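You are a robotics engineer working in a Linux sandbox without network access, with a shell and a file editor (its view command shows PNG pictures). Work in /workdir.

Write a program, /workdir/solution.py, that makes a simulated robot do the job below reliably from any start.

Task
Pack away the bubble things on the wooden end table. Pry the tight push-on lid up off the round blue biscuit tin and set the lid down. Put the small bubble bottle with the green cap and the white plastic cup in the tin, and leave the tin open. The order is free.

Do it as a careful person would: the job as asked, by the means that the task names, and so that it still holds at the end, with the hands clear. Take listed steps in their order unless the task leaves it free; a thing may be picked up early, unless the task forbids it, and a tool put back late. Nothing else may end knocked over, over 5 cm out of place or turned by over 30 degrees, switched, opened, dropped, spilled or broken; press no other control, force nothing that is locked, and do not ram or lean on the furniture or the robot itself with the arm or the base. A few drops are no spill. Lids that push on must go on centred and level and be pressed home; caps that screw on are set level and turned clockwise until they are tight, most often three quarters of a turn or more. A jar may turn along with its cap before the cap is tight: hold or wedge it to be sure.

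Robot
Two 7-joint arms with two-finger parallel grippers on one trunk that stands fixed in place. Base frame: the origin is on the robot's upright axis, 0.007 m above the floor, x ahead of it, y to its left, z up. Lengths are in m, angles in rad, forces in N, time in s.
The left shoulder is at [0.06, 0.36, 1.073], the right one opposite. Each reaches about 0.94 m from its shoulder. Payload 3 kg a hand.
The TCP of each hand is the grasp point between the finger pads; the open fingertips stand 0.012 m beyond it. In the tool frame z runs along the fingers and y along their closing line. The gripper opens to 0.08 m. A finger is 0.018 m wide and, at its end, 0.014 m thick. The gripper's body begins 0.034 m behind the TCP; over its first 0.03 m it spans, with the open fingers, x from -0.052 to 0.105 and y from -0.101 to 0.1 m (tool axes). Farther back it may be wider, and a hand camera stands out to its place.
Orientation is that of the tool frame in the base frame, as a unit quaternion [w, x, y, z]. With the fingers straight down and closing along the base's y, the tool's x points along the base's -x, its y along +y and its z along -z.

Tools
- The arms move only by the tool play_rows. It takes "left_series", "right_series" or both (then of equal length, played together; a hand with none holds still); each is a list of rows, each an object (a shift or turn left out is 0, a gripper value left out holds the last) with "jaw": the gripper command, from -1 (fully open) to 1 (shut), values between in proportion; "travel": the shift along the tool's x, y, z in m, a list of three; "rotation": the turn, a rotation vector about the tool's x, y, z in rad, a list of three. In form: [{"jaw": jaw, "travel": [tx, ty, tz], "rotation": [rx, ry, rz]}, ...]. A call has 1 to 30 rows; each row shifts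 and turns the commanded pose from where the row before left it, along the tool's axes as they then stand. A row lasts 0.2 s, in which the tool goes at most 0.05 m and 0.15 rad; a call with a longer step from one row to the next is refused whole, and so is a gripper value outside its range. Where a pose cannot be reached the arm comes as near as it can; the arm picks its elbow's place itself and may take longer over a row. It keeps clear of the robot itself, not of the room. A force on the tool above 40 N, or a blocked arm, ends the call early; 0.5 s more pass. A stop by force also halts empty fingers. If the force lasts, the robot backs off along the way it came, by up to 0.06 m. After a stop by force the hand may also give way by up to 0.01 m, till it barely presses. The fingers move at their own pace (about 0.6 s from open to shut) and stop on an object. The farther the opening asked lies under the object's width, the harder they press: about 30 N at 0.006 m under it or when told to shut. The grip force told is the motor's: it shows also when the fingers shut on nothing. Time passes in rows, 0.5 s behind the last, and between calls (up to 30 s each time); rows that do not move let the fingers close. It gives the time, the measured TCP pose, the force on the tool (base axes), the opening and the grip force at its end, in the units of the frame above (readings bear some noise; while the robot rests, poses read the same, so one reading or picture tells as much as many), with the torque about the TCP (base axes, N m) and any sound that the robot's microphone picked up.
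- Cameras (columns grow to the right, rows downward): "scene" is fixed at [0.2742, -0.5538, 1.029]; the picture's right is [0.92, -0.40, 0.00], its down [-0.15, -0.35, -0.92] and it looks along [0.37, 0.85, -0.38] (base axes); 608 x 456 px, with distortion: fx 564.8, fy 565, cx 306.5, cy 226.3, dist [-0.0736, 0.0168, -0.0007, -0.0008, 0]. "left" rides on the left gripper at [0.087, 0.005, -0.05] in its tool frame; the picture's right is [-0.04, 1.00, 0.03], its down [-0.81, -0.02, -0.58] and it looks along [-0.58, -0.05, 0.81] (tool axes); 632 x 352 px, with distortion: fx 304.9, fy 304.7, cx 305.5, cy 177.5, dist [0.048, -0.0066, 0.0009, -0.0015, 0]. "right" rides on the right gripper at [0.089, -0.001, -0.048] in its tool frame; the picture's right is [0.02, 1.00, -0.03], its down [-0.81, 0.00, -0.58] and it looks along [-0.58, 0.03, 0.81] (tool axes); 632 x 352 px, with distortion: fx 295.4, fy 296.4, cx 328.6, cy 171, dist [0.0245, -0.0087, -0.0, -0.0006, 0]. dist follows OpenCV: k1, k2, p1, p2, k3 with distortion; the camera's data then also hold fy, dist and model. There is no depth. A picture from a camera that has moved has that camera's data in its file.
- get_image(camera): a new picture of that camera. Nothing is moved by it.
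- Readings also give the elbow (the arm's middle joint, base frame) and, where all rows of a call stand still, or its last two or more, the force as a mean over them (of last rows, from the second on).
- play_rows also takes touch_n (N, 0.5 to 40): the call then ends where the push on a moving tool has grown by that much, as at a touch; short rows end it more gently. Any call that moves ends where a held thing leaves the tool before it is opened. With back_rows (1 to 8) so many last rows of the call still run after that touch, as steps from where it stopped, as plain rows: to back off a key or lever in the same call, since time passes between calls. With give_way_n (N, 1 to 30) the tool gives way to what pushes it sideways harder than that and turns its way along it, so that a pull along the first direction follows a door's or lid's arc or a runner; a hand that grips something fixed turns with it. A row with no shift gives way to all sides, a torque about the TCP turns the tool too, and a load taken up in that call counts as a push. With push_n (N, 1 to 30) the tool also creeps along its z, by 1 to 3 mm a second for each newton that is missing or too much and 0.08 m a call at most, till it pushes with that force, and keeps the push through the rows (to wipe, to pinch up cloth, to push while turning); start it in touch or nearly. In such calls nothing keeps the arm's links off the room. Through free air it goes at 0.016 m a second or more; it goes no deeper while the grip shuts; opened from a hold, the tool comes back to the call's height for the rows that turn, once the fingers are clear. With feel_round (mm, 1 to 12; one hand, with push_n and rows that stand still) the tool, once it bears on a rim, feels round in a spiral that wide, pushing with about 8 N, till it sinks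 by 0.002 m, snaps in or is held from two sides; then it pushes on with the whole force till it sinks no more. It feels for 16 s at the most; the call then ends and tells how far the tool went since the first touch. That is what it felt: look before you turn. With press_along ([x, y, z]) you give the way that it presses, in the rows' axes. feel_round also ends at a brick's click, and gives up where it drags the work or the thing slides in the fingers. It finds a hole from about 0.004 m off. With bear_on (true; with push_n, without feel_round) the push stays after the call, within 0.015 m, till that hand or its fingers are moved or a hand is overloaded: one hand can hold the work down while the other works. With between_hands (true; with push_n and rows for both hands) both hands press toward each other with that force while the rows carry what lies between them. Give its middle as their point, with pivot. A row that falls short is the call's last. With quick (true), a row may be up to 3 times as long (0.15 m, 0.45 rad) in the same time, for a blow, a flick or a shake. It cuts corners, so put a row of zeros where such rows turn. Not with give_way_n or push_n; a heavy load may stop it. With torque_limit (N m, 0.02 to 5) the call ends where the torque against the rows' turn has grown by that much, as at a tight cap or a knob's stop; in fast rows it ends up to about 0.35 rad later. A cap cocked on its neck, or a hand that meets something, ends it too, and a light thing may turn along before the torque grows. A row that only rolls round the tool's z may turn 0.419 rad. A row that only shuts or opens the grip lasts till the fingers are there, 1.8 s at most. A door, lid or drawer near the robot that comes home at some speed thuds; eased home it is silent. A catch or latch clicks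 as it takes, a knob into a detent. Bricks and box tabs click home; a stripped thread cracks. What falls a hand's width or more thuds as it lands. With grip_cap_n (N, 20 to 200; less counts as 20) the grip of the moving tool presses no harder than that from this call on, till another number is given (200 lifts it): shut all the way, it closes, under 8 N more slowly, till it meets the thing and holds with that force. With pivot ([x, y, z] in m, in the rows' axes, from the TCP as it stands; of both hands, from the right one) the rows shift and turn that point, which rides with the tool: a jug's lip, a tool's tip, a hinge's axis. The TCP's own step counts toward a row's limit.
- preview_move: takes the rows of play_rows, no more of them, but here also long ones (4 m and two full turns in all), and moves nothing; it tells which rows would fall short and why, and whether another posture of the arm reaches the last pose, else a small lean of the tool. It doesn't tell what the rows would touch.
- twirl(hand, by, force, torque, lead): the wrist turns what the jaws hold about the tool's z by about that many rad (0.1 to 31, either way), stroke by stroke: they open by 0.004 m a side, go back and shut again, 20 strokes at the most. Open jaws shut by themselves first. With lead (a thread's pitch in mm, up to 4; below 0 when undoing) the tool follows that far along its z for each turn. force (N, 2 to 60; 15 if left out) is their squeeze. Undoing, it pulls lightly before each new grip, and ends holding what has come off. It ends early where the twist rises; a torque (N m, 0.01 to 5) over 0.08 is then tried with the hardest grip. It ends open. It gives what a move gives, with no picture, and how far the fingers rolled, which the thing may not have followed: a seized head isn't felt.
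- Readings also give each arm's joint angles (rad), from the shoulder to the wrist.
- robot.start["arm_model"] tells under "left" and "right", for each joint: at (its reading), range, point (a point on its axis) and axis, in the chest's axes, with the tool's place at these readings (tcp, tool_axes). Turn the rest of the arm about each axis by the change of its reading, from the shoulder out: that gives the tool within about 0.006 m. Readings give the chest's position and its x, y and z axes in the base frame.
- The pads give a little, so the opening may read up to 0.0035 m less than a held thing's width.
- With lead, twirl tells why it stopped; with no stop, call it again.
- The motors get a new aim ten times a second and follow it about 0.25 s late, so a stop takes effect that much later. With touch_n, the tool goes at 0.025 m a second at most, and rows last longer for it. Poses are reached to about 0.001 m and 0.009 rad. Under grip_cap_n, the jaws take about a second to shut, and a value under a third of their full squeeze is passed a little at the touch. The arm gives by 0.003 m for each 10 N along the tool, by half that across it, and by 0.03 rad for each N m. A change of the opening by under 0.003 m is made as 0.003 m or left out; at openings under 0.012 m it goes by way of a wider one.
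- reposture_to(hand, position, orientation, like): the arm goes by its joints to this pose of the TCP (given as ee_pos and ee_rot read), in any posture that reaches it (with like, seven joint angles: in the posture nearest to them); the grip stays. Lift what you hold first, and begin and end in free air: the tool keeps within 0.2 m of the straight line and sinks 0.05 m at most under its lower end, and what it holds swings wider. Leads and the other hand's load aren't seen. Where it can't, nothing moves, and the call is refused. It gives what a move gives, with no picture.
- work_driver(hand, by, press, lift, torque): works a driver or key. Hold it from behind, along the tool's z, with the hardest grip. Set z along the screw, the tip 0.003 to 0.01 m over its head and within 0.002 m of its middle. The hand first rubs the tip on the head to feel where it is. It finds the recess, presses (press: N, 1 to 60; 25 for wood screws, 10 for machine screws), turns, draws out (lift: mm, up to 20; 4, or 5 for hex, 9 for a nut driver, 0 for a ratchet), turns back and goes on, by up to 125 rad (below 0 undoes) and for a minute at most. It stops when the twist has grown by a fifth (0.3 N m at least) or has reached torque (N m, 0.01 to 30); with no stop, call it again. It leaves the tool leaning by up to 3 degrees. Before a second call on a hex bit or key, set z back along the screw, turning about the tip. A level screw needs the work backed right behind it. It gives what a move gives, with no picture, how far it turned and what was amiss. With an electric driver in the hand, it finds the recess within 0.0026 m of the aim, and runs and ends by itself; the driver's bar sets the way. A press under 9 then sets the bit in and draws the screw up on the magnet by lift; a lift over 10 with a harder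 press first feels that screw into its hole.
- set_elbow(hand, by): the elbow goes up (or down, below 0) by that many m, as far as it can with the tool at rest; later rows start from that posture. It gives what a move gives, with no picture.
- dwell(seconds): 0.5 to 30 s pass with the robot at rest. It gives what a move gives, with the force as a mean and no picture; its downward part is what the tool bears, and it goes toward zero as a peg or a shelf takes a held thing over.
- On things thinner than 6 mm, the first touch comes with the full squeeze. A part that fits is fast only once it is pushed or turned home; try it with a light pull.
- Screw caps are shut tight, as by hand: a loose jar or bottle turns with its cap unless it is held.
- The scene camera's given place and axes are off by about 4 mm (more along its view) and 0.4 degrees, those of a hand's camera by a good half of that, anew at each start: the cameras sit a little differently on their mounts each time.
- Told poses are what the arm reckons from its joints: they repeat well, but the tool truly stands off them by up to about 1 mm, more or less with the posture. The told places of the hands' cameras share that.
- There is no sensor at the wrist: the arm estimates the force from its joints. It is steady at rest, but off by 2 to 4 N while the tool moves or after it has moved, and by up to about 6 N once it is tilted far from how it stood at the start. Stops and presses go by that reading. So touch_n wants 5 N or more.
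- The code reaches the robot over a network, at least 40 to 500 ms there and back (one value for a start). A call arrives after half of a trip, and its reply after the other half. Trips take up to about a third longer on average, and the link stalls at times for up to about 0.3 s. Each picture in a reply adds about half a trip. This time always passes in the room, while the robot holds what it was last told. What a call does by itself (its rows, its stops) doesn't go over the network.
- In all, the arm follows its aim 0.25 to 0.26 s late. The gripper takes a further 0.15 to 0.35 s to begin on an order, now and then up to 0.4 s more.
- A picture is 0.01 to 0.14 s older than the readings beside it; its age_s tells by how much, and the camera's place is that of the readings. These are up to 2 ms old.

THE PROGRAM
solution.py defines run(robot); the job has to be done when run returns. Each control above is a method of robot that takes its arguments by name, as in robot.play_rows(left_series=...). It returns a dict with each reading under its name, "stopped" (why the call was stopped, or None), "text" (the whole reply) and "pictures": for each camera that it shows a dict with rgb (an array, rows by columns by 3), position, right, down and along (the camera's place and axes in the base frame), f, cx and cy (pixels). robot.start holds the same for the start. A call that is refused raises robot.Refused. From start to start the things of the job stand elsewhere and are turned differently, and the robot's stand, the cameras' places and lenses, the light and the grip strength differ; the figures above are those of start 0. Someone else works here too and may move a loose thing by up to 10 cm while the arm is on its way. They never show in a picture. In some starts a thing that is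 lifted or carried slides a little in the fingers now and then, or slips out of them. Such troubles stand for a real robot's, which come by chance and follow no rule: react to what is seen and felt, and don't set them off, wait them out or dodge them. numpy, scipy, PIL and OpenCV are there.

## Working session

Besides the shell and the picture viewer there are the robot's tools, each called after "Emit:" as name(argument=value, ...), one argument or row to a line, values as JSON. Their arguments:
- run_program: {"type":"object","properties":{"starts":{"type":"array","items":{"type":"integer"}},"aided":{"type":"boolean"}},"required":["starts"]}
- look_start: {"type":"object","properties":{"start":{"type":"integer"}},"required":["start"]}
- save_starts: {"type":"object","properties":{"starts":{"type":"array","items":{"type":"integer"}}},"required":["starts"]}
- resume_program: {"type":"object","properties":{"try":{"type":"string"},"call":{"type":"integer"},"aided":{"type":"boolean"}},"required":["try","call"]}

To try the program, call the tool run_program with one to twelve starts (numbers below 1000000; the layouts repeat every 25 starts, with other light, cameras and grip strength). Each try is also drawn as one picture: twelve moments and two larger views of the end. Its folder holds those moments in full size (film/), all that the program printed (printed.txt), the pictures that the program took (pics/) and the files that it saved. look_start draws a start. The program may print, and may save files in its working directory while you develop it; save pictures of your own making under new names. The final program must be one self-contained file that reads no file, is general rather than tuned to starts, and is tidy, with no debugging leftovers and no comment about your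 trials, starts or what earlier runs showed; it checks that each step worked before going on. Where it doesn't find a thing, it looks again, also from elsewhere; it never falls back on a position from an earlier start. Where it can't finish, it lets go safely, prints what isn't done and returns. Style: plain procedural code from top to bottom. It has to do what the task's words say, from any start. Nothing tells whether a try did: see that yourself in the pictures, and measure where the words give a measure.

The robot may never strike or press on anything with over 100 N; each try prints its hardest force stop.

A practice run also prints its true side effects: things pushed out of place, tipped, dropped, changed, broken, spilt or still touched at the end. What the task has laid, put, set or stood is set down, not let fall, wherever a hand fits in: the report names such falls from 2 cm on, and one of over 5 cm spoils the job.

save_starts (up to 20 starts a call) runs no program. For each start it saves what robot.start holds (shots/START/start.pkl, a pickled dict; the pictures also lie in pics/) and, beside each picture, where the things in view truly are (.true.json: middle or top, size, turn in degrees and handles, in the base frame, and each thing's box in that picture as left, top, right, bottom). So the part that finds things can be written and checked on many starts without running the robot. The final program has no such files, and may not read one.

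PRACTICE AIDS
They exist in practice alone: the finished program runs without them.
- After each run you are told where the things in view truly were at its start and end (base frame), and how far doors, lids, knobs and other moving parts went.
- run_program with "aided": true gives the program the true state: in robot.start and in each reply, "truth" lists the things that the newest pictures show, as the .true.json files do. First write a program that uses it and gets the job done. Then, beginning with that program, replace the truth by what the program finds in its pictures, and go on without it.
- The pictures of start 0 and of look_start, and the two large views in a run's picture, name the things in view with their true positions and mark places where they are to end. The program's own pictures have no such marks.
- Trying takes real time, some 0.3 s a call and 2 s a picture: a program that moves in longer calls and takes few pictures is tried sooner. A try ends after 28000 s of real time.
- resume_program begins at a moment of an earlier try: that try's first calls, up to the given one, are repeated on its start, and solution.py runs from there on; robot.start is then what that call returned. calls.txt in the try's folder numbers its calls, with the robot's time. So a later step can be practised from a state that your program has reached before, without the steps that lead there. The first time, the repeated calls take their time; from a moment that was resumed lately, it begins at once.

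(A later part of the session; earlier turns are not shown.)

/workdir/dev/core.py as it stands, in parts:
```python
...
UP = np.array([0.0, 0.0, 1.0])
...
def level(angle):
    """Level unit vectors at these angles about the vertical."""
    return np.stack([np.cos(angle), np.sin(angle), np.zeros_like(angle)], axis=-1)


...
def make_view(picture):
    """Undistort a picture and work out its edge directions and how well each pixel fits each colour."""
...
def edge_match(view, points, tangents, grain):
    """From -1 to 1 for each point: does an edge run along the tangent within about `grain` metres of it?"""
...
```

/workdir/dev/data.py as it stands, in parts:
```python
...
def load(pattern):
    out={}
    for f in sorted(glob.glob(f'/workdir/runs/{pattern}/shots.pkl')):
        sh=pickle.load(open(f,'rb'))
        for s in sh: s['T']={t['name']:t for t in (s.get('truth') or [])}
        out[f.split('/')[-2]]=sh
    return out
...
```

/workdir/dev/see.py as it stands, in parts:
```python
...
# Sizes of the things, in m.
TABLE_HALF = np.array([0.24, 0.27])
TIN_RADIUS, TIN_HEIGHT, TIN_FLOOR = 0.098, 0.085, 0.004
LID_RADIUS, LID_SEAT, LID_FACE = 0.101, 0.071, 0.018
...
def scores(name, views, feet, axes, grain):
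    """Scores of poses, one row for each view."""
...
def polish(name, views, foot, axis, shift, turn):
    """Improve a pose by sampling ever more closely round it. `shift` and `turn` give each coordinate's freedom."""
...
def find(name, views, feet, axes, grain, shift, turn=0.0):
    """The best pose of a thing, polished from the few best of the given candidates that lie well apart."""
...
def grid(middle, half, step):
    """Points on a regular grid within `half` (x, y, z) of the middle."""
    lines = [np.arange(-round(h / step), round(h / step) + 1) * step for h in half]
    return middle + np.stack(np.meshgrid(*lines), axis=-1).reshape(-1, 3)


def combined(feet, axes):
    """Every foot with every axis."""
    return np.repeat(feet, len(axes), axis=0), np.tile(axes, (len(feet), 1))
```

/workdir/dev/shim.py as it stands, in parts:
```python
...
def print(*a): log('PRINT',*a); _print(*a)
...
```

```bash
cd /workdir && sed -n 331,700p dev/act.py; cat dev/shim.py; cat dev/data.py; cat dev/stats.py; cat dev/mc.py; ls dev runs
```

```text
def ranked_plans(job, name, in_tin):
    """Ways to pick the thing up and stand it in the tin or on the table, the best first."""
    thing, (feet, room), plans = job["things"][name], free_spots(job, name, in_tin), []
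    for hand in SHOULDERS if len(feet) else ():
        for angle in np.radians(HANDLING[name]["angles"]):
            grip = (HANDLING[name]["height"], angle)
            picks = ranked_holds(job, name, hand, grip, thing["foot"][None], thing["axis"], [AMPLE_ROOM])
            places = picks and ranked_holds(job, name, hand, grip, feet, UP, room)
            if places:
                ends = [picks[0]["merit"], places[0]["merit"]]
                plans.append({"name": name, "in tin": in_tin, "hand": hand, "grip": grip, "pick": picks[0],
                              "place": places[0], "merit": min(ends) + 0.25 * sum(ends) + 0.002 * (hand == job["hand"])})
    return sorted(plans, key=lambda plan: -plan["merit"])


def choose_plan(job, names):
    """What to do next. The lid comes first; a thing that can't go straight into the tin is first stood up."""
    plans = []
    for name in ["lid"] if "lid" in names else names:
        if name not in job["unseen"]:
            plans += ranked_plans(job, name, name != "lid")[:6]
            if name != "lid" and not is_upright(job["things"][name]):
                plans += ranked_plans(job, name, False)[:6]
    safe = job["table"]["foot"][2] + TRAVEL_HEIGHT
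    for plan in sorted(plans, key=lambda plan: min(plan["pick"]["room"], plan["place"]["room"]) < 0.008):
        use_hand(job, plan["hand"])
        pick, place = plan["pick"]["pose"], plan["place"]["pose"]
        if in_reach(job, [raised(pick, safe), pick, raised(pick, safe), raised(place, safe), place]):
            return plan
    return None


# ---------------------------------------------------------------- handling

def open_hand(job):
    play(job, [{"jaw": -1}])
    job["picked from"] = None


def is_held(job, name):
    """Whether the thing is still between the fingers; after a stop they first get time to close."""
    if job["reading"]["stopped"]:
        job["reading"] = job["robot"].dwell(seconds=0.8)
    least, most = HANDLING[name]["widths"]
    return least < job["reading"][job["hand"] + "_width"] < most


def carry(job, name, pose, step=0.025):
    """Move with a load, going on after a stop as long as the load is there."""
    for _ in range(3):
        arrived = move(job, pose, step)
        if not is_held(job, name):
            return False
        if arrived:
            return True
    raise RuntimeError(f"the arm can't carry the {name} where it has to go")


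def line_up(job, plan):
    """Hover over the thing until two close looks agree. Gives the gripping pose, or None if the thing has gone."""
    name, looks = plan["name"], 0
    while looks < 5:
        known = job["things"][name]
        pose = holding_poses(name, plan["grip"], known["foot"][None], known["axis"], [plan["pick"]["spin"]])[0]
        if not travel(job, backed_off(pose, HANDLING[name]["hover"])):
            return None
        seen, looks = search_near(name, look(job, job["hand"]), known), looks + 1
        moved = seen["foot"] - known["foot"]
        if seen["score"] < SEEN or np.linalg.norm(moved) > 0.018:
            return None
        job["things"][name] = seen
        if looks > 1 and np.linalg.norm(moved) < 0.003:
            return shifted(pose, moved)
    return None


def take(job, plan):
    """Close the fingers on the thing, and tell whether they hold it."""
    name = plan["name"]
    pose = line_up(job, plan)
    if pose is None:
        print(f"The {name} isn't where it was seen; looking again.")
        return False
    # After a finger has met the thing on the way down, the next tries go a little to either side.
    pose = shifted(pose, (0, 0.003, -0.003)[job["bumps"] % 3] * tool_axes(pose)[:, 1])
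    if name == "lid":
        short = feel_down(job, pose, 0.018)
        ready = abs(short) < 0.013 and move(job, backed_off(tool_pose(job), 0.001))
        if ready and is_upright(job["things"][name]):
            for thing in [job["table"], *job["things"].values()]:
                thing["foot"] = thing["foot"] + (short + 0.001) * UP
    else:
        ready = feel_down(job, pose, 0.0) < 0.005
        job["bumps"] += not ready
        seen = search_near(name, look(job, job["hand"]), job["things"][name])
        ready = ready and (seen["score"] < SEEN or np.linalg.norm(seen["foot"] - job["things"][name]["foot"]) < 0.012)
    if ready:
        job["picked from"] = tool_pose(job)
        play(job, [{"jaw": 1}], grip_cap_n=HANDLING[name]["force"])
        if is_held(job, name):
            return True
        open_hand(job)
    print(f"No hold on the {name}; looking again.")
    move(job, backed_off(pose, HANDLING[name]["hover"]), 0.02)
    return False


def pry(job):
    """Lever the gripped lid up on one side and lift it off, more steeply each time if the tin comes along."""
    seated, tin = tool_pose(job), job["things"]["tin"]
    tin["foot"] = job["things"]["lid"]["foot"] - LID_SEAT * UP
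    for angle in (0.04, 0.08, -0.08, 0.14):
        levered = seated + [0, 0, LID_RADIUS * abs(angle), 0, 0, angle]
        if not (carry(job, "lid", levered, 0.002) and carry(job, "lid", shifted(seated, 0.04 * UP), 0.008)):
            return False
        feet = np.array([tin["foot"], tin["foot"] + 0.04 * UP])
        standing, lifted = scores("tin base", look(job, OTHER[job["hand"]], "scene"), feet, UP, 0.008).sum(axis=0)
        if lifted < standing + 0.3:
            return True
        feel_down(job, seated, 0.003)
    raise RuntimeError("the lid won't come off the tin")


def grip_as_seen(job, name, grip, views):
    """The grip as it is now: the same one, unless the thing has plainly swung round in the fingers."""
    pose = tool_pose(job)
    heights, angles = np.meshgrid(grip[0] + np.arange(-0.012, 0.025, 0.004), grip[1] + np.radians(np.arange(-72, 73, 3)))
    heights, angles = heights.reshape(-1, 1), angles.reshape(-1, 1)
    x, _, z = tool_axes(pose).T
    axes = -np.sin(angles) * x - np.cos(angles) * z
    each = scores(name, views, pose[:3] - heights * axes, axes, 0.005)
    total, swung = each.sum(axis=0), abs(angles[:, 0] - grip[1]) > 0.16
    i = np.argmax(total)
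    if swung[i] and each[:, i].max() > SEEN and total[i] > 1.1 * total[~swung].max():
        return heights[i, 0], angles[i, 0]
    return grip


def others_moved(job, name, views):
    """Check on the things that aren't in the hand, note any that stands elsewhere now, and tell whether one did."""
    moved = False
    for other, known in job["things"].items():
        if other != name:
            seen = search_near(other, views, known)
            before = scores(other, views, known["foot"][None], known["axis"], 0.006).sum()
            if seen["score"] > 0.55 and seen["total"] > before + 0.4 and np.linalg.norm(seen["foot"] - known["foot"]) > 0.012:
                job["things"][other], moved = seen, True
    return moved


def carry_over(job, name, grip, pose):
    """Carry the thing to above the pose, no higher than it takes to clear everything on the way."""
    points = np.vstack([hand_points()[::2], held_points(name, grip)])
    start = tool_pose(job)
    for z in max(pose[2], job["picked from"][2]) + np.arange(0.04, 0.2, 0.01):
        path = in_world(points, np.linspace(raised(start, z), raised(pose, z), 16))
        if min(room_among_things(job, name, path).min(), path[..., 2].min() - job["table"]["foot"][2]) > 0.025:
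            break
    return carry(job, name, raised(start, z), 0.02) and carry(job, name, raised(pose, z))


def put(job, plan):
    """Stand the held thing in its place and let go. Tells whether it was still in the hand until then."""
    name, grip, blocked = plan["name"], plan["grip"], []
    for _ in range(6):
        feet, room = free_spots(job, name, plan["in tin"])
        holds = ranked_holds(job, name, job["hand"], grip, feet, UP, room) if len(feet) else []
        poses = [h["pose"] for h in holds if all(np.linalg.norm((h["pose"] - b)[:2]) > 0.025 for b in blocked)]
        top = job["table"]["foot"][2] + TRAVEL_HEIGHT
        pose = next((p for p in poses[:60:5] if in_reach(job, [raised(tool_pose(job), top), raised(p, top), p])), None)
        if pose is None and plan["in tin"]:
            plan["in tin"] = False
            continue
        if pose is None:
            break
        if not carry_over(job, name, grip, pose):
            return False
        views = look(job, job["hand"], OTHER[job["hand"]], "scene")
        planned, grip = grip, grip_as_seen(job, name, grip, views)
        if others_moved(job, name, views[1:]) or grip != planned:
            print(f"Something has shifted; choosing the {name}'s place anew.")
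            continue
        above = tool_pose(job)
        short = feel_down(job, pose, 0.018)
        if not is_held(job, name):
            return False
        if short < 0.03:
            open_hand(job)
            move(job, raised(tool_pose(job), top), 0.025)
            return True
        blocked.append(pose)
        if not carry(job, name, above):
            return False
    raise RuntimeError(f"there is no way to set the {name} down in its place")


def let_go_safely(job):
    """Set back what is in the hand where it came from, and lift the hand clear."""
    if job["table"] is not None:
        safe = job["table"]["foot"][2] + TRAVEL_HEIGHT
        if job["picked from"] is not None:
            move(job, raised(tool_pose(job), safe), 0.02)
            move(job, raised(job["picked from"], safe), 0.025)
            feel_down(job, job["picked from"], 0.01)
            open_hand(job)
        move(job, raised(tool_pose(job), safe), 0.025)


# ---------------------------------------------------------------- the job

def unfinished(job):
    """The things that haven't been set down by the hand and then seen standing where they belong."""
    names = []
    for name in ("lid", "cup", "bottle"):
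        if name in job["set down"] and name not in job["unseen"] and is_upright(job["things"][name]):
            apart = from_tin(job, job["things"][name]["foot"])
            if apart > 0.18 if name == "lid" else apart < 0.08:
                continue
        names.append(name)
    return names


def run(robot):
    job = {"robot": robot, "reading": robot.start, "hand": "left", "table": None, "things": {}, "unseen": [],
           "set down": set(), "picked from": None, "bumps": 0,
           "bearings": {hand: heading(hand, np.array(robot.start[hand + "_ee_pos"])) for hand in SHOULDERS}}
    try:
        find_table(job)
        survey(job)
        for _ in range(14):
            plan = choose_plan(job, unfinished(job))
            if plan is None:
                break
            name = plan["name"]
            if take(job, plan):
                job["set down"].discard(name)
                on_tin = name == "lid" and from_tin(job, job["things"]["lid"]["foot"]) < 0.025
                if (not on_tin or pry(job)) and put(job, plan):
                    job["set down"].add(name)
                    print(f"Set the {name} down {'in the tin' if plan['in tin'] else 'on the table'}.")
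                else:
                    print(f"The {name} has slipped out of the fingers; looking for it.")
                    open_hand(job)
            survey(job)
    except (RuntimeError, robot.Refused) as problem:
        print("Stopping:", problem)
        let_go_safely(job)
    for name in unfinished(job):
        print(f"Not done: the {name} hasn't been set down {'on the table' if name == 'lid' else 'in the tin'}.")
    if not unfinished(job):
        print("Done: the lid lies on the table, and the cup and the bottle stand in the open tin.")


# ---- development logging only
import pickle, time
_run, _search, _near, _gas, _choose, _feel, _scores = run, search, search_near, grip_as_seen, choose_plan, feel_down, scores
LOG=[]; TRUE={}; SHOTS=[]; JOB={}
KEY={'cup':'plastic cup','bottle':'bubble bottle','tin':'biscuit tin','lid':'lid'}
np.set_printoptions(precision=3,suppress=True,linewidth=200)
def log(*a):
    with open('log.txt','a') as f: f.write(f"{JOB.get('clock',0):6.1f} "+' '.join(str(x) for x in a)+'\n')
def err(name,th):
    t=TRUE.get(KEY[name])
    o=f"{name} {th['foot']} ax {th['axis']} score {th['score']:.2f} total {th['total']:.2f}"
    if t:
        mid=th['foot']+th['axis']*{'cup':.045,'bottle':.068,'tin':.0425,'lid':.016}[name]
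        o+=f" ERR {np.round(1000*(mid-t['centre']),1)} tilt {t['tilt']}"
    return o
def search(job,name,views):
    t=time.process_time(); r=_search(job,name,views); log('search',len(views),err(name,r),'%.1fs'%(time.process_time()-t)); return r
def search_near(name,views,known):
    r=_near(name,views,known); log('near',len(views),err(name,r)); return r
def grip_as_seen(job,name,grip,views):
    r=_gas(job,name,grip,views); t=TRUE.get(KEY[name],{}); log('grip',name,np.array(grip),'->',np.array(r),'true tilt',t.get('tilt'),'rel',np.array(t.get('centre',[0,0,0]))-tool_pose(job)[:3]); return r
def choose_plan(job,names):
    t=time.process_time(); r=_choose(job,names); log('PLAN',names,r and (r['name'],r['in tin'],r['hand'],np.round(np.degrees(r['grip'][1])),r['pick']['pose'],round(r['pick']['room'],3),r['place']['pose'],round(r['place']['room'],3)),'table',job['table']['foot'],'%.2f'%job['table']['score'],'%.1fs'%(time.process_time()-t)); return r
def feel_down(job,pose,beyond):
    r=_feel(job,pose,beyond); log('feel',pose,'short %.4f'%r); return r
def scores(name,views,feet,axes,grain):
    r=_scores(name,views,feet,axes,grain)
    if name=='tin base': log('tinbase',r.sum(0),r.ravel())
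    return r
class Spy:
    def __init__(s,r): s.r=r; s.start=r.start; s.Refused=r.Refused
    def __getattr__(s,n):
        def call(**k):
            o=getattr(s.r,n)(**k)
            if 'clock' in o: JOB['clock']=o['clock']; JOB['last']={a:b for a,b in o.items() if a not in('pictures','truth','text')}
            for t in o.get('truth') or []: TRUE[t['name']]=t
            if n=='get_image': SHOTS.append(dict(tag=str(JOB.get('clock')),cam=k['camera'],pic=o['pictures'][k['camera']],truth=o.get('truth'),state=JOB.get('last')))
            if n=='preview_move' and 'short' in o['text']: log('preview',o['text'][:150])
            if n=='play_rows':
                h='left' if 'left_series' in k else 'right'; rows=k[h+'_series']
                snd=[l for l in o['text'].split('\n') if 'heard' in l]
                if o['stopped'] or snd or 'jaw' in rows[0]: log('  play',h,len(rows),rows[0].get('jaw'),o[h+'_ee_pos'],'w',o[h+'_width'],'F',o[h+'_contact_force'],(o['stopped'] or '')[:90],snd)
            return o
        return call
_print=print
def print(*a): log('PRINT',*a); _print(*a)
def run(robot):
    try: (globals().get('prepare') or (lambda r:None))(robot); _run(Spy(robot))
    finally: pickle.dump(SHOTS,open('shots.pkl','wb'))
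import pickle,glob,json,numpy as np,cv2
def load(pattern):
    out={}
    for f in sorted(glob.glob(f'/workdir/runs/{pattern}/shots.pkl')):
        sh=pickle.load(open(f,'rb'))
        for s in sh: s['T']={t['name']:t for t in (s.get('truth') or [])}
        out[f.split('/')[-2]]=sh
    return out
def start(i):
    s=pickle.load(open(f'/workdir/shots/{i}/start.pkl','rb')); T={}
    for c in s['pictures']:
        for t in json.load(open(f'/workdir/shots/{i}/pics/000_{c}.true.json'))['things']: T[t['name']]=t
    return s,T
def proj(pic,P):
    A=np.array([pic['right'],pic['down'],pic['along']]); q=(np.asarray(P,float)-pic['position'])@A.T
    K=np.array([[pic['f'],0,pic['cx']],[0,pic['fy'],pic['cy']],[0,0,1]])
    return cv2.projectPoints(q.reshape(-1,3),np.zeros(3),np.zeros(3),K,np.array(pic['dist']))[0][:,0]
import sys,glob,re,numpy as np,collections
np.set_printoptions(precision=2,suppress=True,linewidth=200)
D=collections.defaultdict(list); odd=[]
for pat in sys.argv[1:]:
  for f in sorted(glob.glob(f'/workdir/runs/{pat}/log.txt')):
    k=f.split('/')[-2]; intin=set()
    for l in open(f):
        m=re.match(r'\s*[\d.]+ (search|near) (\d) (\w+) .*score ([-\d.]+) total ([-\d.]+) ERR \[(.*?)\] tilt (\d+)',l)
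        if m:
            e=np.array(m[6].split(),float); key=(m[1],m[2] if m[1]=='near' else '',m[3],'placed' if m[3] in intin else '')
            D[key].append((float(m[4]),np.hypot(*e[:2]),abs(e[2])))
            if (float(m[4])>0.45 and np.linalg.norm(e)>10 and m[2]!='2') or (m[2]=='2' and float(m[4])>0.55 and np.linalg.norm(e)>12) or (m[1]=='search' and float(m[4])<0.45): odd.append(k+l[:170].rstrip())
        m=re.search(r'Set the (\w+) down',l)
        if m: intin.add(m[1])
        m=re.search(r'tinbase \[(.*?)\]',l)
        if m: a=np.array(m[1].split(),float); D['tinbase'].append((a[0]-a[1],a[0],a[1]))
        m=re.search(r'table \[.*?\] ([\d.]+)',l)
        if m and "['lid'" in l: D['table'].append((float(m[1]),0,0))
        m=re.search(r'short ([-\d.]+)$',l)
        if m and float(m[1])>0.005: odd.append(k+l.rstrip())
        if 'preview' in l or 'shifted' in l or 'No hold' in l or 'Stopping' in l or 'Not done' in l: odd.append(k+l[:170].rstrip())
        m=re.search(r'grip .*true tilt (\d+)',l)
        if m and int(m[1])>4: odd.append(k+l.rstrip())
for k,v in sorted(D.items(),key=str):
    v=np.array(v); print(k,len(v),'score',np.percentile(v[:,0],[0,5,50]),'xy',np.percentile(v[:,1],[50,95,100]),'z',v[:,2].max())
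print(*odd,sep='\n')
import sys,time; sys.path.insert(0,'/workdir/dev')
from data import *; import core; from core import *
import collections
def foot(T,n): t=T[n]; return np.array([*t['centre'][:2],t['foot_top_z'][0]])
rng=np.random.default_rng(0); C=collections.Counter()
def mk(i):
    s,T=start(i); c=foot(T,'biscuit tin'); ty=np.radians(T['biscuit tin']['yaw']+7)
    job={'hand':'left','table':{'foot':c+0.05*level(ty),'axis':level(ty)},'things':{'tin':{'foot':c,'axis':UP},'lid':{'foot':c+LID_SEAT*UP,'axis':UP},'cup':{'foot':foot(T,'plastic cup'),'axis':UP},'bottle':{'foot':foot(T,'bubble bottle'),'axis':UP}}}
    return job
if __name__=='__main__':
  for i in range(25):
    job=mk(i); o=f'{i:2}'
    for n in('lid','cup','bottle'):
        P=ranked_plans(job,n,n!='lid')
        if not P: o+=f' | {n} NONE'; continue
        p=P[0]; o+=f" | {n} {p['hand'][0]} {np.degrees(p['grip'][1]):3.0f} {p['pick']['room']:.3f} {p['place']['room']:.3f}"
        q=p['place']['pose']; job['things'][n]={'foot':in_world(held_points(n,p['grip'])[:1],q[None])[0,0],'axis':UP}
    print(o)
dev:
act.py
aided1.py
col.py
core.py
data.py
lib.py
m_left_0.png
m_left_18.png
m_left_9.png
m_right_0.png
m_right_18.png
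m_right_9.png
m_scene_0.png
m_scene_18.png
m_scene_9.png
mc.py
mont.py
prev.py
prof.py
see.py
see_old.py
shim.py
stats.py
sum.py
t1.py
t10.py
t2.py
t3.py
t4.py
t5.py
t6.py
t7.py
t8.py
t9.py
z.png

runs:
002_start1
004_start0
005_start1
005_start2
005_start3
005_start31
005_start4
005_start5
005_start57
005_start9
006_start0
006_start2
006_start3
006_start4
007_start10
007_start11
007_start12
007_start13
007_start14
007_start15
007_start16
007_start17
007_start2
007_start6
007_start7
007_start8
008_start0
008_start2
008_start3
008_start4
009_start0
009_start7
010_start10
010_start100
010_start101
010_start102
010_start103
010_start104
010_start105
010_start106
010_start108
010_start109
010_start118
010_start124
```

```bash
cd /workdir && cat dev/t9.py; echo ------; cat dev/t10.py; echo -----; cat dev/mont.py; nproc; python3 -c "
import json
print(json.dumps(json.load(open('shots/0/pics/000_scene.true.json')),indent=0)[:2500].replace('\n',' '))"
```

```text
import sys; sys.path.insert(0,'/workdir/dev')
from data import *; import see; from see import *
np.set_printoptions(precision=2,suppress=True,linewidth=220)
SHAPES['cup rim']=[(0.088,0.0333,0.090,0.0335,'white','open')]
SHAPES['cup rim2']=[(0.088,0.0333,0.090,0.0335,None,'open'),(0.070,0.0313,0.0701,0.0313,'white','covered')]
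def foot(T,n): t=T[n]; return np.array([*t['centre'][:2],t['foot_top_z'][0]])
for k,sh in {**load('009*'),**load('010*')}.items():
    T={}
    for s in sh: T.update(s['T']); s['A']=dict(T)
    o=f'{k[4:]:9}'
    # lid hover
    s=sh[6]; V=[make_view(s['pic'])]; c=foot(s['A'],'lid')
    for dz in(-.008,.008):
        f=find('lid',V,grid(c+[.002,.002,dz],(.12,.12,0),.005),UP,.006,.004); o+=f" lid {np.round(1000*(f['foot']-c),1)} {f['score']:.2f}"
    i=next(i for i in range(7,12) if sh[i]['cam']!=sh[6]['cam']); c=foot(sh[i]['A'],'biscuit tin'); b=[]
    for s in sh[i:i+2]:
        v=make_view(s['pic']); d=v['eye']-c; a=np.arctan2(d[1],d[0])+np.linspace(-.8,.8,15)
        for h in(0.02,-0.02): b.append(sample(v['colours']['blue'],project(v,c+TIN_RADIUS*level(a)+h*UP)[None]).mean())
    o+=f' blue {np.array(b)}'
    print(o); o='         '
    # surveys
    for i in range(9,len(sh)-2):
        if sh[i+2]['cam']=='scene' and sh[i]['tag']==sh[i+2]['tag'] and sh[i]['cam']!=sh[i+1]['cam'] and sh[i]['state'][sh[i]['cam']+'_ee_pos'][2]>0.9:
            A=sh[i+2]['A']; V=[make_view(s['pic']) for s in sh[i:i+3]]; c=foot(A,'biscuit tin'); u=foot(A,'plastic cup')
            G=grid(c+[0,0,.004],(.36,.36,0),.008); r=np.linalg.norm(G[:,:2]-c[:2],axis=1)
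            f=find('cup rim',V,G[r<0.065],UP,.01,(.004,.004,0)); g=find('cup',V,G[r>0.12]-[0,0,.004],UP,.01,(.005,.005,0))
            ins=np.linalg.norm((u-c)[:2])<.09; e=1000*np.linalg.norm(((f if ins else g)['foot']-u)[:2])
            o+=f" | {'IN ' if ins else 'out'} e{e:3.0f} rim {f['score']:.2f} {f['total']:.2f} full {g['score']:.2f} {g['total']:.2f}"
    print(o)
------
import sys; sys.path.insert(0,'/workdir/dev')
from data import *; import see; from see import *; from mont import mont
np.set_printoptions(precision=2,suppress=True,linewidth=220)
def foot(T,n): t=T[n]; return np.array([*t['centre'][:2],t['foot_top_z'][0]])
ims=[]
for k,sh in {**load('009*'),**load('010*')}.items():
    T={}
    for s in sh[:6]: T.update(s['T'])
    c=foot(T,'biscuit tin'); ty=np.radians(T['biscuit tin']['yaw']+7); tc=c+0.05*level(ty)
    V=[make_view(s['pic']) for s in sh[:3]]
    tin=polish('tin',V,c+[.002,.002,.002],UP,.004,0.); tin2=polish('tin',V[:2],c+[.002,.002,.002],UP,.004,0.)
    F,A=combined(grid(tin['foot'],(.2,.2,0),.015),level(np.radians(np.arange(0,180,3))))
    tb=find('table',V,F,A,.02,(.008,.008,0),(.03,.03,0)); tb2=polish('table',V,tb['foot'],tb['axis'],.005,(.02,.02,0))
    far=(np.linalg.norm((F-tc)[:,:2],axis=1)>.06)|(abs(A@level(ty))<.97); fb=find('table',V,F[far],A[far],.02,(.008,.008,0),(.03,.03,0))
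    print(f"{k[4:]:9} tinz {1000*(tin['foot']-c)[2]:.1f} {1000*(tin2['foot']-c)[2]:.1f} table",1000*(tb['foot']-tc),scores('table',V,tb['foot'][None],tb['axis'],.003)[:,0],scores('table',V,tb['foot'][None],tb['axis'],.008)[:,0],'free',1000*(tb2['foot']-tc),'%.2f'%tb2['score'],'false',np.round(1000*(fb['foot']-tc)[:2]),'%.2f %.2f'%(fb['score'],fb['total']))
    if k[9:] in('124','118','105'):
        for s in sh[:3]:
            im=s['pic']['rgb'].copy(); P=[tb['foot']+a*.24*tb['axis']+b*.27*np.cross(UP,tb['axis']) for a,b in((1,1),(1,-1),(-1,-1),(-1,1))]
            L=np.vstack([np.linspace(P[i],P[(i+1)%4],15) for i in range(4)])
            for u in proj(s['pic'],L):
                if abs(u).max()<2000: cv2.circle(im,tuple(int(round(x)) for x in u),1,(255,0,0),-1)
            ims.append(im)
mont(ims,'dev/z.png')
-----
import sys,pickle,numpy as np,cv2
def mont(ims,out,cols=3,size=(632,352)):
    L=[]
    for im in ims:
        s=min(size[0]/im.shape[1],size[1]/im.shape[0]); r=cv2.resize(im,None,fx=s,fy=s,interpolation=cv2.INTER_AREA if s<1 else cv2.INTER_CUBIC)
        c=np.zeros((size[1],size[0],3),np.uint8); c[:r.shape[0],:r.shape[1]]=r[:size[1],:size[0]]; L.append(c)
    while len(L)%cols: L.append(np.zeros_like(L[0]))
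    cv2.imwrite(out,np.vstack([np.hstack(L[i:i+cols]) for i in range(0,len(L),cols)])[...,::-1])
if __name__=='__main__':
    ims=[]
    for d in sys.argv[2:]:
        for s in pickle.load(open(d+'/shots.pkl','rb')):
            if sys.argv[1]=='all' or s['tag'] in sys.argv[1].split(','):
                im=s['pic']['rgb'].copy(); cv2.putText(im,d.split('_')[-1]+' '+s['tag']+' '+s['cam'],(5,20),0,0.6,(255,255,0),2); ims.append(im)
    mont(ims,'/workdir/dev/z.png')
2
{ "time_s": 0.0, "things": [ { "name": "biscuit tin", "centre": [ 0.641, 0.21, 0.565 ], "size": [ 0.196, 0.196, 0.085 ], "yaw": -40.0, "tilt": 0, "foot_top_z": [ 0.523, 0.608 ], "box": [ 264, 279, 380, 339 ] }, { "name": "bubble bottle", "centre": [ 0.579, 0.061, 0.591 ], "size": [ 0.056, 0.056, 0.136 ], "yaw": -77.0, "tilt": 0, "foot_top_z": [ 0.523, 0.659 ], "box": [ 309, 299, 349, 376 ] }, { "name": "plastic cup", "centre": [ 0.65, -0.053, 0.568 ], "size": [ 0.068, 0.066, 0.09 ], "yaw": -81.0, "tilt": 0, "foot_top_z": [ 0.523, 0.613 ], "box": [ 389, 328, 443, 411 ] }, { "name": "lid", "centre": [ 0.641, 0.21, 0.611 ], "size": [ 0.202, 0.202, 0.034 ], "yaw": -40.0, "tilt": 0, "foot_top_z": [ 0.594, 0.628 ], "handles": [ [ 0.641, 0.21, 0.623 ] ], "box": [ 263, 240, 383, 301 ] }, { "name": "bubble bottle cap", "centre": [ 0.579, 0.061, 0.651 ], "size": [ 0.043, 0.042, 0.024 ], "yaw": -77.0, "tilt": 0, "foot_top_z": [ 0.639, 0.663 ], "box": [ 313, 274, 344, 305 ] } ] }
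```

```bash
cd /workdir && cat runs/010_start105/log.txt | cut -c1-220
```

```text
   9.2 search 3 tin [0.618 0.091 0.545] ax [0. 0. 1.] score 0.78 total 2.26 ERR [-0.6 -3.6  5.5] tilt 0 0.2s
   9.2 search 3 lid [0.617 0.092 0.616] ax [0. 0. 1.] score 0.79 total 2.11 ERR [-1.8 -2.9  4. ] tilt 0 0.3s
   9.2 search 3 cup [ 0.677 -0.237  0.545] ax [0. 0. 1.] score 0.82 total 1.83 ERR [-0.4 -5.8  5. ] tilt 0 0.2s
   9.2 search 3 bottle [ 0.665 -0.083  0.545] ax [0. 0. 1.] score 0.58 total 1.72 ERR [-0.8 -4.5  5. ] tilt 0 0.8s
   9.2 PLAN ['lid', 'cup', 'bottle'] ('lid', False, 'left', np.float64(0.0), array([ 0.617,  0.092,  0.647, -0.524,  0.   ,  0.   ]), np.float64(0.02), array([ 0.423,  0.005,  0.576, -0.698,  0.   ,  0.   ]), np.float64(
  14.5 near 1 lid [0.613 0.098 0.616] ax [0. 0. 1.] score 0.47 total 0.47 ERR [-6.5  2.8  4. ] tilt 0
  15.7 near 1 lid [0.615 0.096 0.616] ax [0. 0. 1.] score 0.50 total 0.50 ERR [-4.2  1.2  4. ] tilt 0
  21.5   play left 24 None [0.615, 0.0953, 0.6417] w 0.08 F [-0.9, 1.2, 1.8] stopped in row 23 (left hand): the force on the tool changed by as much as was asked; the  []
  21.5 feel [ 0.615  0.096  0.647 -0.524  0.     0.   ] short -0.0053
  24.0   play left 1 1 [0.6142, 0.0963, 0.6421] w 0.0199 F [-1.0, 1.4, 0.6]  ['heard: pop']
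  26.9 tinbase [1.186 0.964] [0.805 0.681 0.381 0.282]
  31.0 grip lid [0.031 0.   ] -> [0.031 0.   ] true tilt 1 rel [ 0.004 -0.003 -0.015]
  31.0 near 2 tin [0.619 0.096 0.541] ax [0. 0. 1.] score 0.62 total 1.24 ERR [0.4 1.9 1.2] tilt 0
  31.0 near 2 cup [ 0.682 -0.233  0.541] ax [0. 0. 1.] score 0.82 total 1.63 ERR [ 4.9 -2.1  0.7] tilt 0
  31.0 near 2 bottle [ 0.673 -0.076  0.541] ax [0. 0. 1.] score 0.61 total 1.23 ERR [6.5 1.7 0.7] tilt 0
  37.7   play left 26 None [0.4239, 0.0049, 0.5715] w 0.0199 F [-1.3, 0.4, -0.3] stopped in row 25 (left hand): the force on the tool changed by as much as was asked; the  []
  37.7 feel [ 0.423  0.005  0.572 -0.698  0.     0.   ] short -0.0002
  40.8   play left 1 -1 [0.4231, 0.0052, 0.5714] w 0.08 F [-1.1, 0.8, 1.1]  []
  43.3 PRINT Set the lid down on the table.
  46.6 search 4 tin [0.617 0.094 0.541] ax [0. 0. 1.] score 0.73 total 2.63 ERR [-1.9 -0.3  1.2] tilt 0 0.3s
  46.6 search 4 lid [0.426 0.001 0.541] ax [0. 0. 1.] score 0.81 total 2.76 ERR [-2.2 -1.1 -0.3] tilt 0 0.4s
  46.6 search 4 cup [ 0.681 -0.234  0.541] ax [0. 0. 1.] score 0.82 total 1.93 ERR [ 4.1 -2.6  0.7] tilt 0 0.2s
  46.6 search 4 bottle [ 0.664 -0.08   0.541] ax [0. 0. 1.] score 0.73 total 2.20 ERR [-2.2 -2.2  0.7] tilt 0 0.4s
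  51.0 PLAN ['cup', 'bottle'] ('cup', True, 'right', np.float64(0.0), array([ 0.681, -0.234,  0.617, -0.698,  0.   ,  0.   ]), np.float64(0.02), array([0.586, 0.068, 0.621, 0.698, 0.   , 0.   ]), np.float64(0.016)) table
  55.9 near 1 cup [ 0.675 -0.227  0.541] ax [0. 0. 1.] score 0.80 total 0.80 ERR [-2.4  4.3  0.7] tilt 0
  57.1 near 1 cup [ 0.675 -0.227  0.541] ax [0. 0. 1.] score 0.82 total 0.82 ERR [-1.6  3.7  0.7] tilt 0
  60.7 feel [ 0.675 -0.227  0.617 -0.698  0.     0.   ] short -0.0011
  60.7 near 1 cup [ 0.676 -0.227  0.541] ax [0. 0. 1.] score 0.65 total 0.65 ERR [-1.5  3.9  0.7] tilt 0
  62.7   play right 1 1 [0.6753, -0.2275, 0.6164] w 0.0625 F [-0.1, -0.2, 0.1]  []
  68.7 grip cup [0.076 0.   ] -> [0.076 0.   ] true tilt 1 rel [ 0.002  0.003 -0.031]
  68.7 near 2 tin [0.618 0.092 0.541] ax [0. 0. 1.] score 0.68 total 1.36 ERR [-1.5 -1.5  1.2] tilt 0
  68.7 near 2 lid [ 0.427 -0.001  0.541] ax [0. 0. 1.] score 0.68 total 1.37 ERR [-1.5 -3.4 -0.3] tilt 0
  68.7 near 2 bottle [ 0.667 -0.085  0.541] ax [0. 0. 1.] score 0.46 total 0.91 ERR [ 1.5 -7.4  0.7] tilt 0
  78.5   play right 8 None [0.5874, 0.0684, 0.6199] w 0.0623 F [0.6, 0.6, 0.1] stopped in row 6 (right hand): the force on the tool changed by as much as was asked; the  []
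  78.5 feel [0.586 0.068 0.621 0.698 0.    0.   ] short -0.0008
  81.2   play right 1 -1 [0.5869, 0.0681, 0.6199] w 0.08 F [0.0, -0.1, 0.3]  []
  83.3 PRINT Set the cup down in the tin.
  86.2 search 4 tin [0.615 0.093 0.541] ax [0. 0. 1.] score 0.74 total 2.61 ERR [-3.8 -1.3  1.2] tilt 0 0.3s
  86.2 search 4 lid [ 0.425 -0.     0.541] ax [0. 0. 1.] score 0.81 total 2.09 ERR [-2.6 -2.2 -0.3] tilt 0 0.4s
  86.2 search 4 cup [0.583 0.069 0.545] ax [0. 0. 1.] score 0.50 total 1.40 ERR [-5.6 -1.3  0.7] tilt 0 0.5s
  86.2 search 4 bottle [ 0.663 -0.08   0.541] ax [0. 0. 1.] score 0.71 total 2.34 ERR [-3.1 -1.8  0.7] tilt 0 0.4s
  91.1 PLAN ['bottle'] ('bottle', True, 'left', np.float64(0.0), array([ 0.663, -0.08 ,  0.669, -0.698,  0.   ,  0.   ]), np.float64(0.02), array([ 0.66 ,  0.109,  0.673, -0.349,  0.   ,  0.   ]), np.float64(0.018)) tabl
  97.1 near 1 bottle [ 0.665 -0.078  0.541] ax [0. 0. 1.] score 0.69 total 0.69 ERR [-1.  -0.2  0.7] tilt 0
  98.3 near 1 bottle [ 0.664 -0.078  0.541] ax [0. 0. 1.] score 0.68 total 0.68 ERR [-1.6  0.3  0.7] tilt 0
 101.9 feel [ 0.664 -0.078  0.669 -0.698  0.     0.   ] short -0.0002
 101.9 near 1 bottle [ 0.664 -0.078  0.541] ax [0. 0. 1.] score 0.50 total 0.50 ERR [-1.6 -0.2  0.7] tilt 0
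 104.2   play left 1 1 [0.6655, -0.0782, 0.6687] w 0.0429 F [-0.3, 1.2, 0.5]  []
 106.0   play left 7 None [0.6648, -0.0782, 0.7444] w 0.0 F [-0.2, 0.2, -1.0] stopped in row 5 (left hand): the held thing left the tool; the commanded pose is now the  []
 107.5 PRINT The bottle has slipped out of the fingers; looking for it.
 108.9   play left 1 -1 [0.6648, -0.0783, 0.7444] w 0.0796 F [-0.9, 0.9, 0.0]  []
 113.3 search 4 tin [0.618 0.094 0.541] ax [0. 0. 1.] score 0.71 total 2.13 ERR [-1.4 -0.1  1.2] tilt 0 0.3s
 113.3 search 4 lid [0.426 0.    0.541] ax [0. 0. 1.] score 0.79 total 2.10 ERR [-1.6 -1.7 -0.3] tilt 0 0.3s
 113.3 search 4 cup [ 0.671 -0.083  0.541] ax [0. 0. 1.] score 0.28 total 1.08 ERR [  82.3 -152.7   -3.3] tilt 0 0.6s
 113.3 search 4 bottle [ 0.664 -0.078  0.541] ax [0. 0. 1.] score 0.72 total 2.41 ERR [-1.8 -0.7  0.7] tilt 0 0.4s
 118.5 search 5 cup [ 0.672 -0.083  0.541] ax [0. 0. 1.] score 0.30 total 1.39 ERR [  82.8 -153.1   -3.3] tilt 0 0.7s
 123.8 search 6 cup [0.585 0.068 0.545] ax [0. 0. 1.] score 0.58 total 1.79 ERR [-3.6 -1.6  0.7] tilt 0 0.8s
 123.8 PLAN ['bottle'] ('bottle', True, 'left', np.float64(0.0), array([ 0.664, -0.078,  0.669, -0.698,  0.   ,  0.   ]), np.float64(0.02), array([ 0.663,  0.11 ,  0.673, -0.349,  0.   ,  0.   ]), np.float64(0.018)) tabl
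 129.1 near 1 bottle [ 0.665 -0.077  0.541] ax [0. 0. 1.] score 0.68 total 0.68 ERR [-1.4  0.2  0.7] tilt 0
 130.3 near 1 bottle [ 0.665 -0.077  0.541] ax [0. 0. 1.] score 0.69 total 0.69 ERR [-1.5  0.2  0.7] tilt 0
 133.9 feel [ 0.665 -0.077  0.669 -0.698  0.     0.   ] short 0.0009
 133.9 near 1 bottle [ 0.665 -0.077  0.541] ax [0. 0. 1.] score 0.51 total 0.51 ERR [-1.2 -0.   0.7] tilt 0
 135.9   play left 1 1 [0.6649, -0.0767, 0.6694] w 0.0428 F [-0.5, 1.9, 0.4]  []
 140.4 grip bottle [0.128 0.   ] -> [0.128 0.   ] true tilt 1 rel [ 0.     0.    -0.061]
 140.4 near 2 tin [0.621 0.094 0.541] ax [0. 0. 1.] score 0.70 total 1.40 ERR [1.5 0.4 1.2] tilt 0
 140.4 near 2 lid [0.429 0.003 0.541] ax [0. 0. 1.] score 0.65 total 1.29 ERR [ 0.6  0.7 -0.3] tilt 0
 140.4 near 2 cup [0.632 0.121 0.545] ax [0. 0. 1.] score 0.21 total 0.42 ERR [43.1 51.5  0.7] tilt 0
 147.5   play left 28 None [0.6633, 0.11, 0.6735] w 0.0428 F [-1.1, 1.0, -0.3] stopped in row 26 (left hand): the force on the tool changed by as much as was asked; the  []
 147.5 feel [ 0.663  0.11   0.673 -0.349  0.     0.   ] short 0.0008
 150.2   play left 1 -1 [0.6632, 0.11, 0.6735] w 0.0798 F [-0.8, 1.0, 0.4]  []
 152.0 PRINT Set the bottle down in the tin.
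 155.2 search 4 tin [0.616 0.094 0.541] ax [0. 0. 1.] score 0.71 total 2.33 ERR [-2.5 -0.4  1.2] tilt 0 0.3s
 155.2 search 4 lid [ 0.426 -0.     0.541] ax [0. 0. 1.] score 0.80 total 2.09 ERR [-1.9 -2.3 -0.3] tilt 0 0.3s
 155.2 search 4 cup [0.586 0.069 0.545] ax [0. 0. 1.] score 0.44 total 1.21 ERR [-3.4 -1.3  0.7] tilt 0 0.6s
 155.2 search 4 bottle [0.662 0.109 0.545] ax [0. 0. 1.] score 0.80 total 2.23 ERR [-2.3 -0.8  0.7] tilt 0 0.4s
 160.4 search 5 cup [0.588 0.068 0.545] ax [0. 0. 1.] score 0.47 total 1.62 ERR [-1.4 -2.1  0.7] tilt 0 0.7s
 160.4 PLAN [] None table [0.654 0.054 0.541] 0.52 0.0s
 160.4 PRINT Done: the lid lies on the table, and the cup and the bottle stand in the open tin.
```

```bash
cd /workdir && cat > dev/t11.py <<'E'
import sys; sys.path.insert(0,'/workdir/dev')
from data import *; import see; from see import *; from mont import mont
np.set_printoptions(precision=3,suppress=True,linewidth=220)
def foot(T,n): t=T[n]; return np.array([*t['centre'][:2],t['foot_top_z'][0]])
R=[]
for k,sh in {**load('009*'),**load('010*')}.items():
    T={}
    for s in sh[:6]: T.update(s['T'])
    c=foot(T,'biscuit tin'); ty=np.radians(T['biscuit tin']['yaw']+7); tc=c+0.05*level(ty)
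    V=[make_view(s['pic']) for s in sh[:3]]
    al=level(ty); ac=np.cross(UP,al); o=f'{k[4:]:9}'
    offs=np.arange(-.02,.0201,.001); st=np.linspace(-.8,.8,20)[:,None]; row=[]
    for (n,t,h,l) in((al,ac,.24,.27),(-al,ac,.24,.27),(ac,al,.27,.24),(-ac,al,.27,.24)):
        P=tc+(h+offs)[:,None,None]*n+st*l*t
        o+=' |'
        for v in V:
            m=edge_match(v,P,t+0*P,0.002).mean(1); i=np.argmax(m)
            o+=f' {1000*offs[i]:3.0f}({m[i]:.1f})'; row.append(offs[i] if m[i]>.45 else np.nan)
    print(o); R.append(row)
print(1000*np.nanmedian(R,0))
E
python3 dev/t11.py
```

```text
start0    |  -3(0.9)   1(0.9) -10(0.7) |  -6(0.8)  -8(0.8)   1(0.9) |  -5(0.8) -10(0.8)  -7(0.5) |  -2(0.7)   3(1.0)   4(0.9)
start7    |  -2(0.7)   1(0.6)  -5(0.3) |  -6(0.8) -11(0.9)   8(0.4) |  -3(0.8) -13(0.7)  10(0.4) |  -1(1.0)   4(1.0)  -8(0.7)
start10   |  -7(0.4)  -2(0.8)  -7(0.7) |  -3(0.8)  -5(0.8)  -2(0.8) |  -4(0.9)  -9(0.9)   0(0.2) |  -4(1.0)   0(0.9)   9(0.8)
start100  |  -3(0.5)  -5(0.9)   1(0.4) |  -6(0.9)  -5(0.8) -10(0.5) |  -6(0.8) -16(0.8) -19(0.0) |   0(0.8)   4(1.0)  -2(0.5)
start101  |  -5(0.0)   1(0.8)  -4(0.1) |  -4(0.9)  -7(0.7)  19(0.2) |  -2(0.6)  -8(0.6) -20(0.0) |  -5(1.0)   1(0.9)  -4(0.6)
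start102  |  -4(0.8)  -4(0.9) -20(0.0) |   0(0.8)  -2(0.9)   7(0.3) | -12(0.9)  -5(0.9)  -3(0.8) |   0(0.9)   0(0.9)  -2(0.5)
start103  |   0(0.7)   3(0.6) -20(0.0) |  -7(0.9)  -5(0.8) -12(0.2) |  -7(0.8)  -4(0.8)  -8(0.7) |   2(1.0)   1(1.0)  -2(0.9)
start104  |  -4(0.7)  -5(0.7) -20(0.0) |  -2(0.9)  -5(0.6) -20(0.3) |  -5(0.7) -20(0.0)  -8(0.4) |  -3(1.0)   3(0.9)  -6(0.5)
start105  |  -7(0.3)  -6(0.7)   8(0.3) |  -3(0.9)   1(0.8) -11(0.9) | -10(0.8) -11(0.9)  17(0.3) |   1(0.9)   6(1.0)   0(1.0)
start106  |  -7(0.6)   2(0.6)  -8(0.7) |  -2(0.9)  -7(0.9)  -5(0.9) |  -6(0.9)  -8(0.9)  20(0.3) |  -1(0.6)   3(1.0)  20(1.0)
start108  |  -2(0.3)   0(0.8)   0(0.2) |  -6(0.9)  -6(0.9) -18(0.3) |  -7(0.9)  -8(0.9) -16(0.9) |   1(0.9)   1(0.9)   2(0.9)
start109  |  -5(0.8)   3(0.6) -16(0.7) |  -4(0.6)  -1(0.9)   1(0.9) | -10(0.7)  -4(0.6) -20(0.0) | -20(0.1)   0(0.7) -20(0.6)
start118  |   1(0.8)  -2(0.9)   3(0.8) |  -2(0.8)  -8(0.8)  -7(0.8) |  -1(0.9) -15(0.8)   3(0.4) |  -6(0.6)   5(0.9)   5(1.0)
start124  |  16(0.0)  -5(0.8)  -6(0.8) |   1(0.9)  -4(0.7)  -5(0.4) |   0(0.5) -10(0.8) -20(0.0) |  -4(0.9)   0(0.9)   4(0.7)
[-3.  -1.  -7.5 -3.5 -5.  -5.  -5.5 -9.  -7.5 -1.   2.  -1. ]
```

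```bash
cd /workdir && sed -i 's/TABLE_HALF = np.array(\[0.24, 0.27\])/TABLE_HALF = np.array([0.2365, 0.2665])/' dev/see.py && cat > dev/t10.py <<'E'
import sys; sys.path.insert(0,'/workdir/dev')
from data import *; import see; from see import *; from mont import mont
np.set_printoptions(precision=2,suppress=True,linewidth=220)
def foot(T,n): t=T[n]; return np.array([*t['centre'][:2],t['foot_top_z'][0]])
for k,sh in {**load('009*'),**load('010*')}.items():
    T={}
    for s in sh[:6]: T.update(s['T'])
    c=foot(T,'biscuit tin'); ty=np.radians(T['biscuit tin']['yaw']+7); tc=c+0.05*level(ty)
    V=[make_view(s['pic']) for s in sh[:3]]
    tin=polish('tin',V,c+[.002,.002,.002],UP,.004,0.)
    lid=polish('lid',V,tin['foot']+LID_SEAT*UP,UP,.004,0.)
    F,A=combined(grid(tin['foot'],(.2,.2,0),.015),level(np.radians(np.arange(0,180,3))))
    tb=find('table',V,F,A,.02,(.008,.008,0.004),(.03,.03,0))
    far=(np.linalg.norm((F-tc)[:,:2],axis=1)>.06)|(abs(A@level(ty))<.97); fb=find('table',V,F[far],A[far],.02,(.008,.008,0.004),(.03,.03,0))
    print(f"{k[4:]:9} tinz {1000*(tin['foot']-c)[2]:4.1f} lidz {1000*(lid['foot']-foot(T,'lid'))[2]:4.1f} table",1000*(tb['foot']-tc),'%.2f %.2f'%(tb['score'],tb['total']),scores('table',V,tb['foot'][None],tb['axis'],.003)[:,0],'false',np.round(1000*(fb['foot']-tc)),'%.2f %.2f'%(fb['score'],fb['total']))
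E
python3 dev/t10.py
```

```text
start0    tinz  1.4 lidz  1.9 table [-2.04 -4.38  0.61] 0.76 2.04 [0.74 0.78 0.52] false [ 11. -42.   6.] 0.50 1.42
start7    tinz  5.1 lidz  2.7 table [ 2.55 -3.2  -3.24] 0.73 1.74 [0.73 0.73 0.29] false [ 10. -46.  -8.] 0.46 1.05
start10   tinz -1.3 lidz -0.9 table [-1.3   0.53 -0.49] 0.76 2.06 [0.72 0.79 0.55] false [  0. -44.   1.] 0.55 1.49
start100  tinz  2.4 lidz  1.6 table [-0.13 -5.02 -2.7 ] 0.75 1.88 [0.67 0.82 0.39] false [  6. -49.  -2.] 0.49 1.29
start101  tinz  3.9 lidz  1.8 table [ 1.04 -1.11 -1.43] 0.66 1.53 [0.59 0.72 0.22] false [  1. -43.  -3.] 0.50 1.20
start102  tinz  8.6 lidz  6.5 table [-4.21 -1.46  1.86] 0.82 2.02 [0.76 0.89 0.38] false [  2. -42.   1.] 0.50 1.23
start103  tinz  1.6 lidz  0.9 table [ 1.41 -4.33 -0.62] 0.78 1.99 [0.8  0.76 0.44] false [  8. -47.  -1.] 0.54 1.32
start104  tinz -3.1 lidz -3.2 table [-0.64 -0.02 -5.66] 0.64 1.56 [0.76 0.53 0.27] false [ -0. -42. -12.] 0.46 1.15
start105  tinz  5.1 lidz  2.3 table [-2.14 -3.65 -3.56] 0.73 1.73 [0.71 0.74 0.28] false [  2. -47.  -2.] 0.48 1.36
start106  tinz -1.2 lidz -3.0 table [-1.9  -2.28 -2.61] 0.78 2.24 [0.78 0.78 0.68] false [  2. -46.  -9.] 0.59 1.65
start108  tinz  4.9 lidz -0.7 table [-2.44 -5.84 -1.32] 0.72 1.92 [0.62 0.82 0.49] false [  5. -48.  -1.] 0.49 1.28
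start109  tinz -2.5 lidz  2.8 table [ 1.77  1.54 -5.57] 0.50 1.49 [0.49 0.49 0.51] false [38.  5.  2.] 0.41 1.16
start118  tinz  1.1 lidz  1.7 table [ 4.29 -0.8  -0.25] 0.71 2.08 [0.75 0.66 0.66] false [  9. -39.  -9.] 0.52 1.43
start124  tinz  4.7 lidz  4.0 table [-2.94  0.8  -0.24] 0.61 1.68 [0.49 0.73 0.45] false [ -3. -42.  -7.] 0.53 1.28
```

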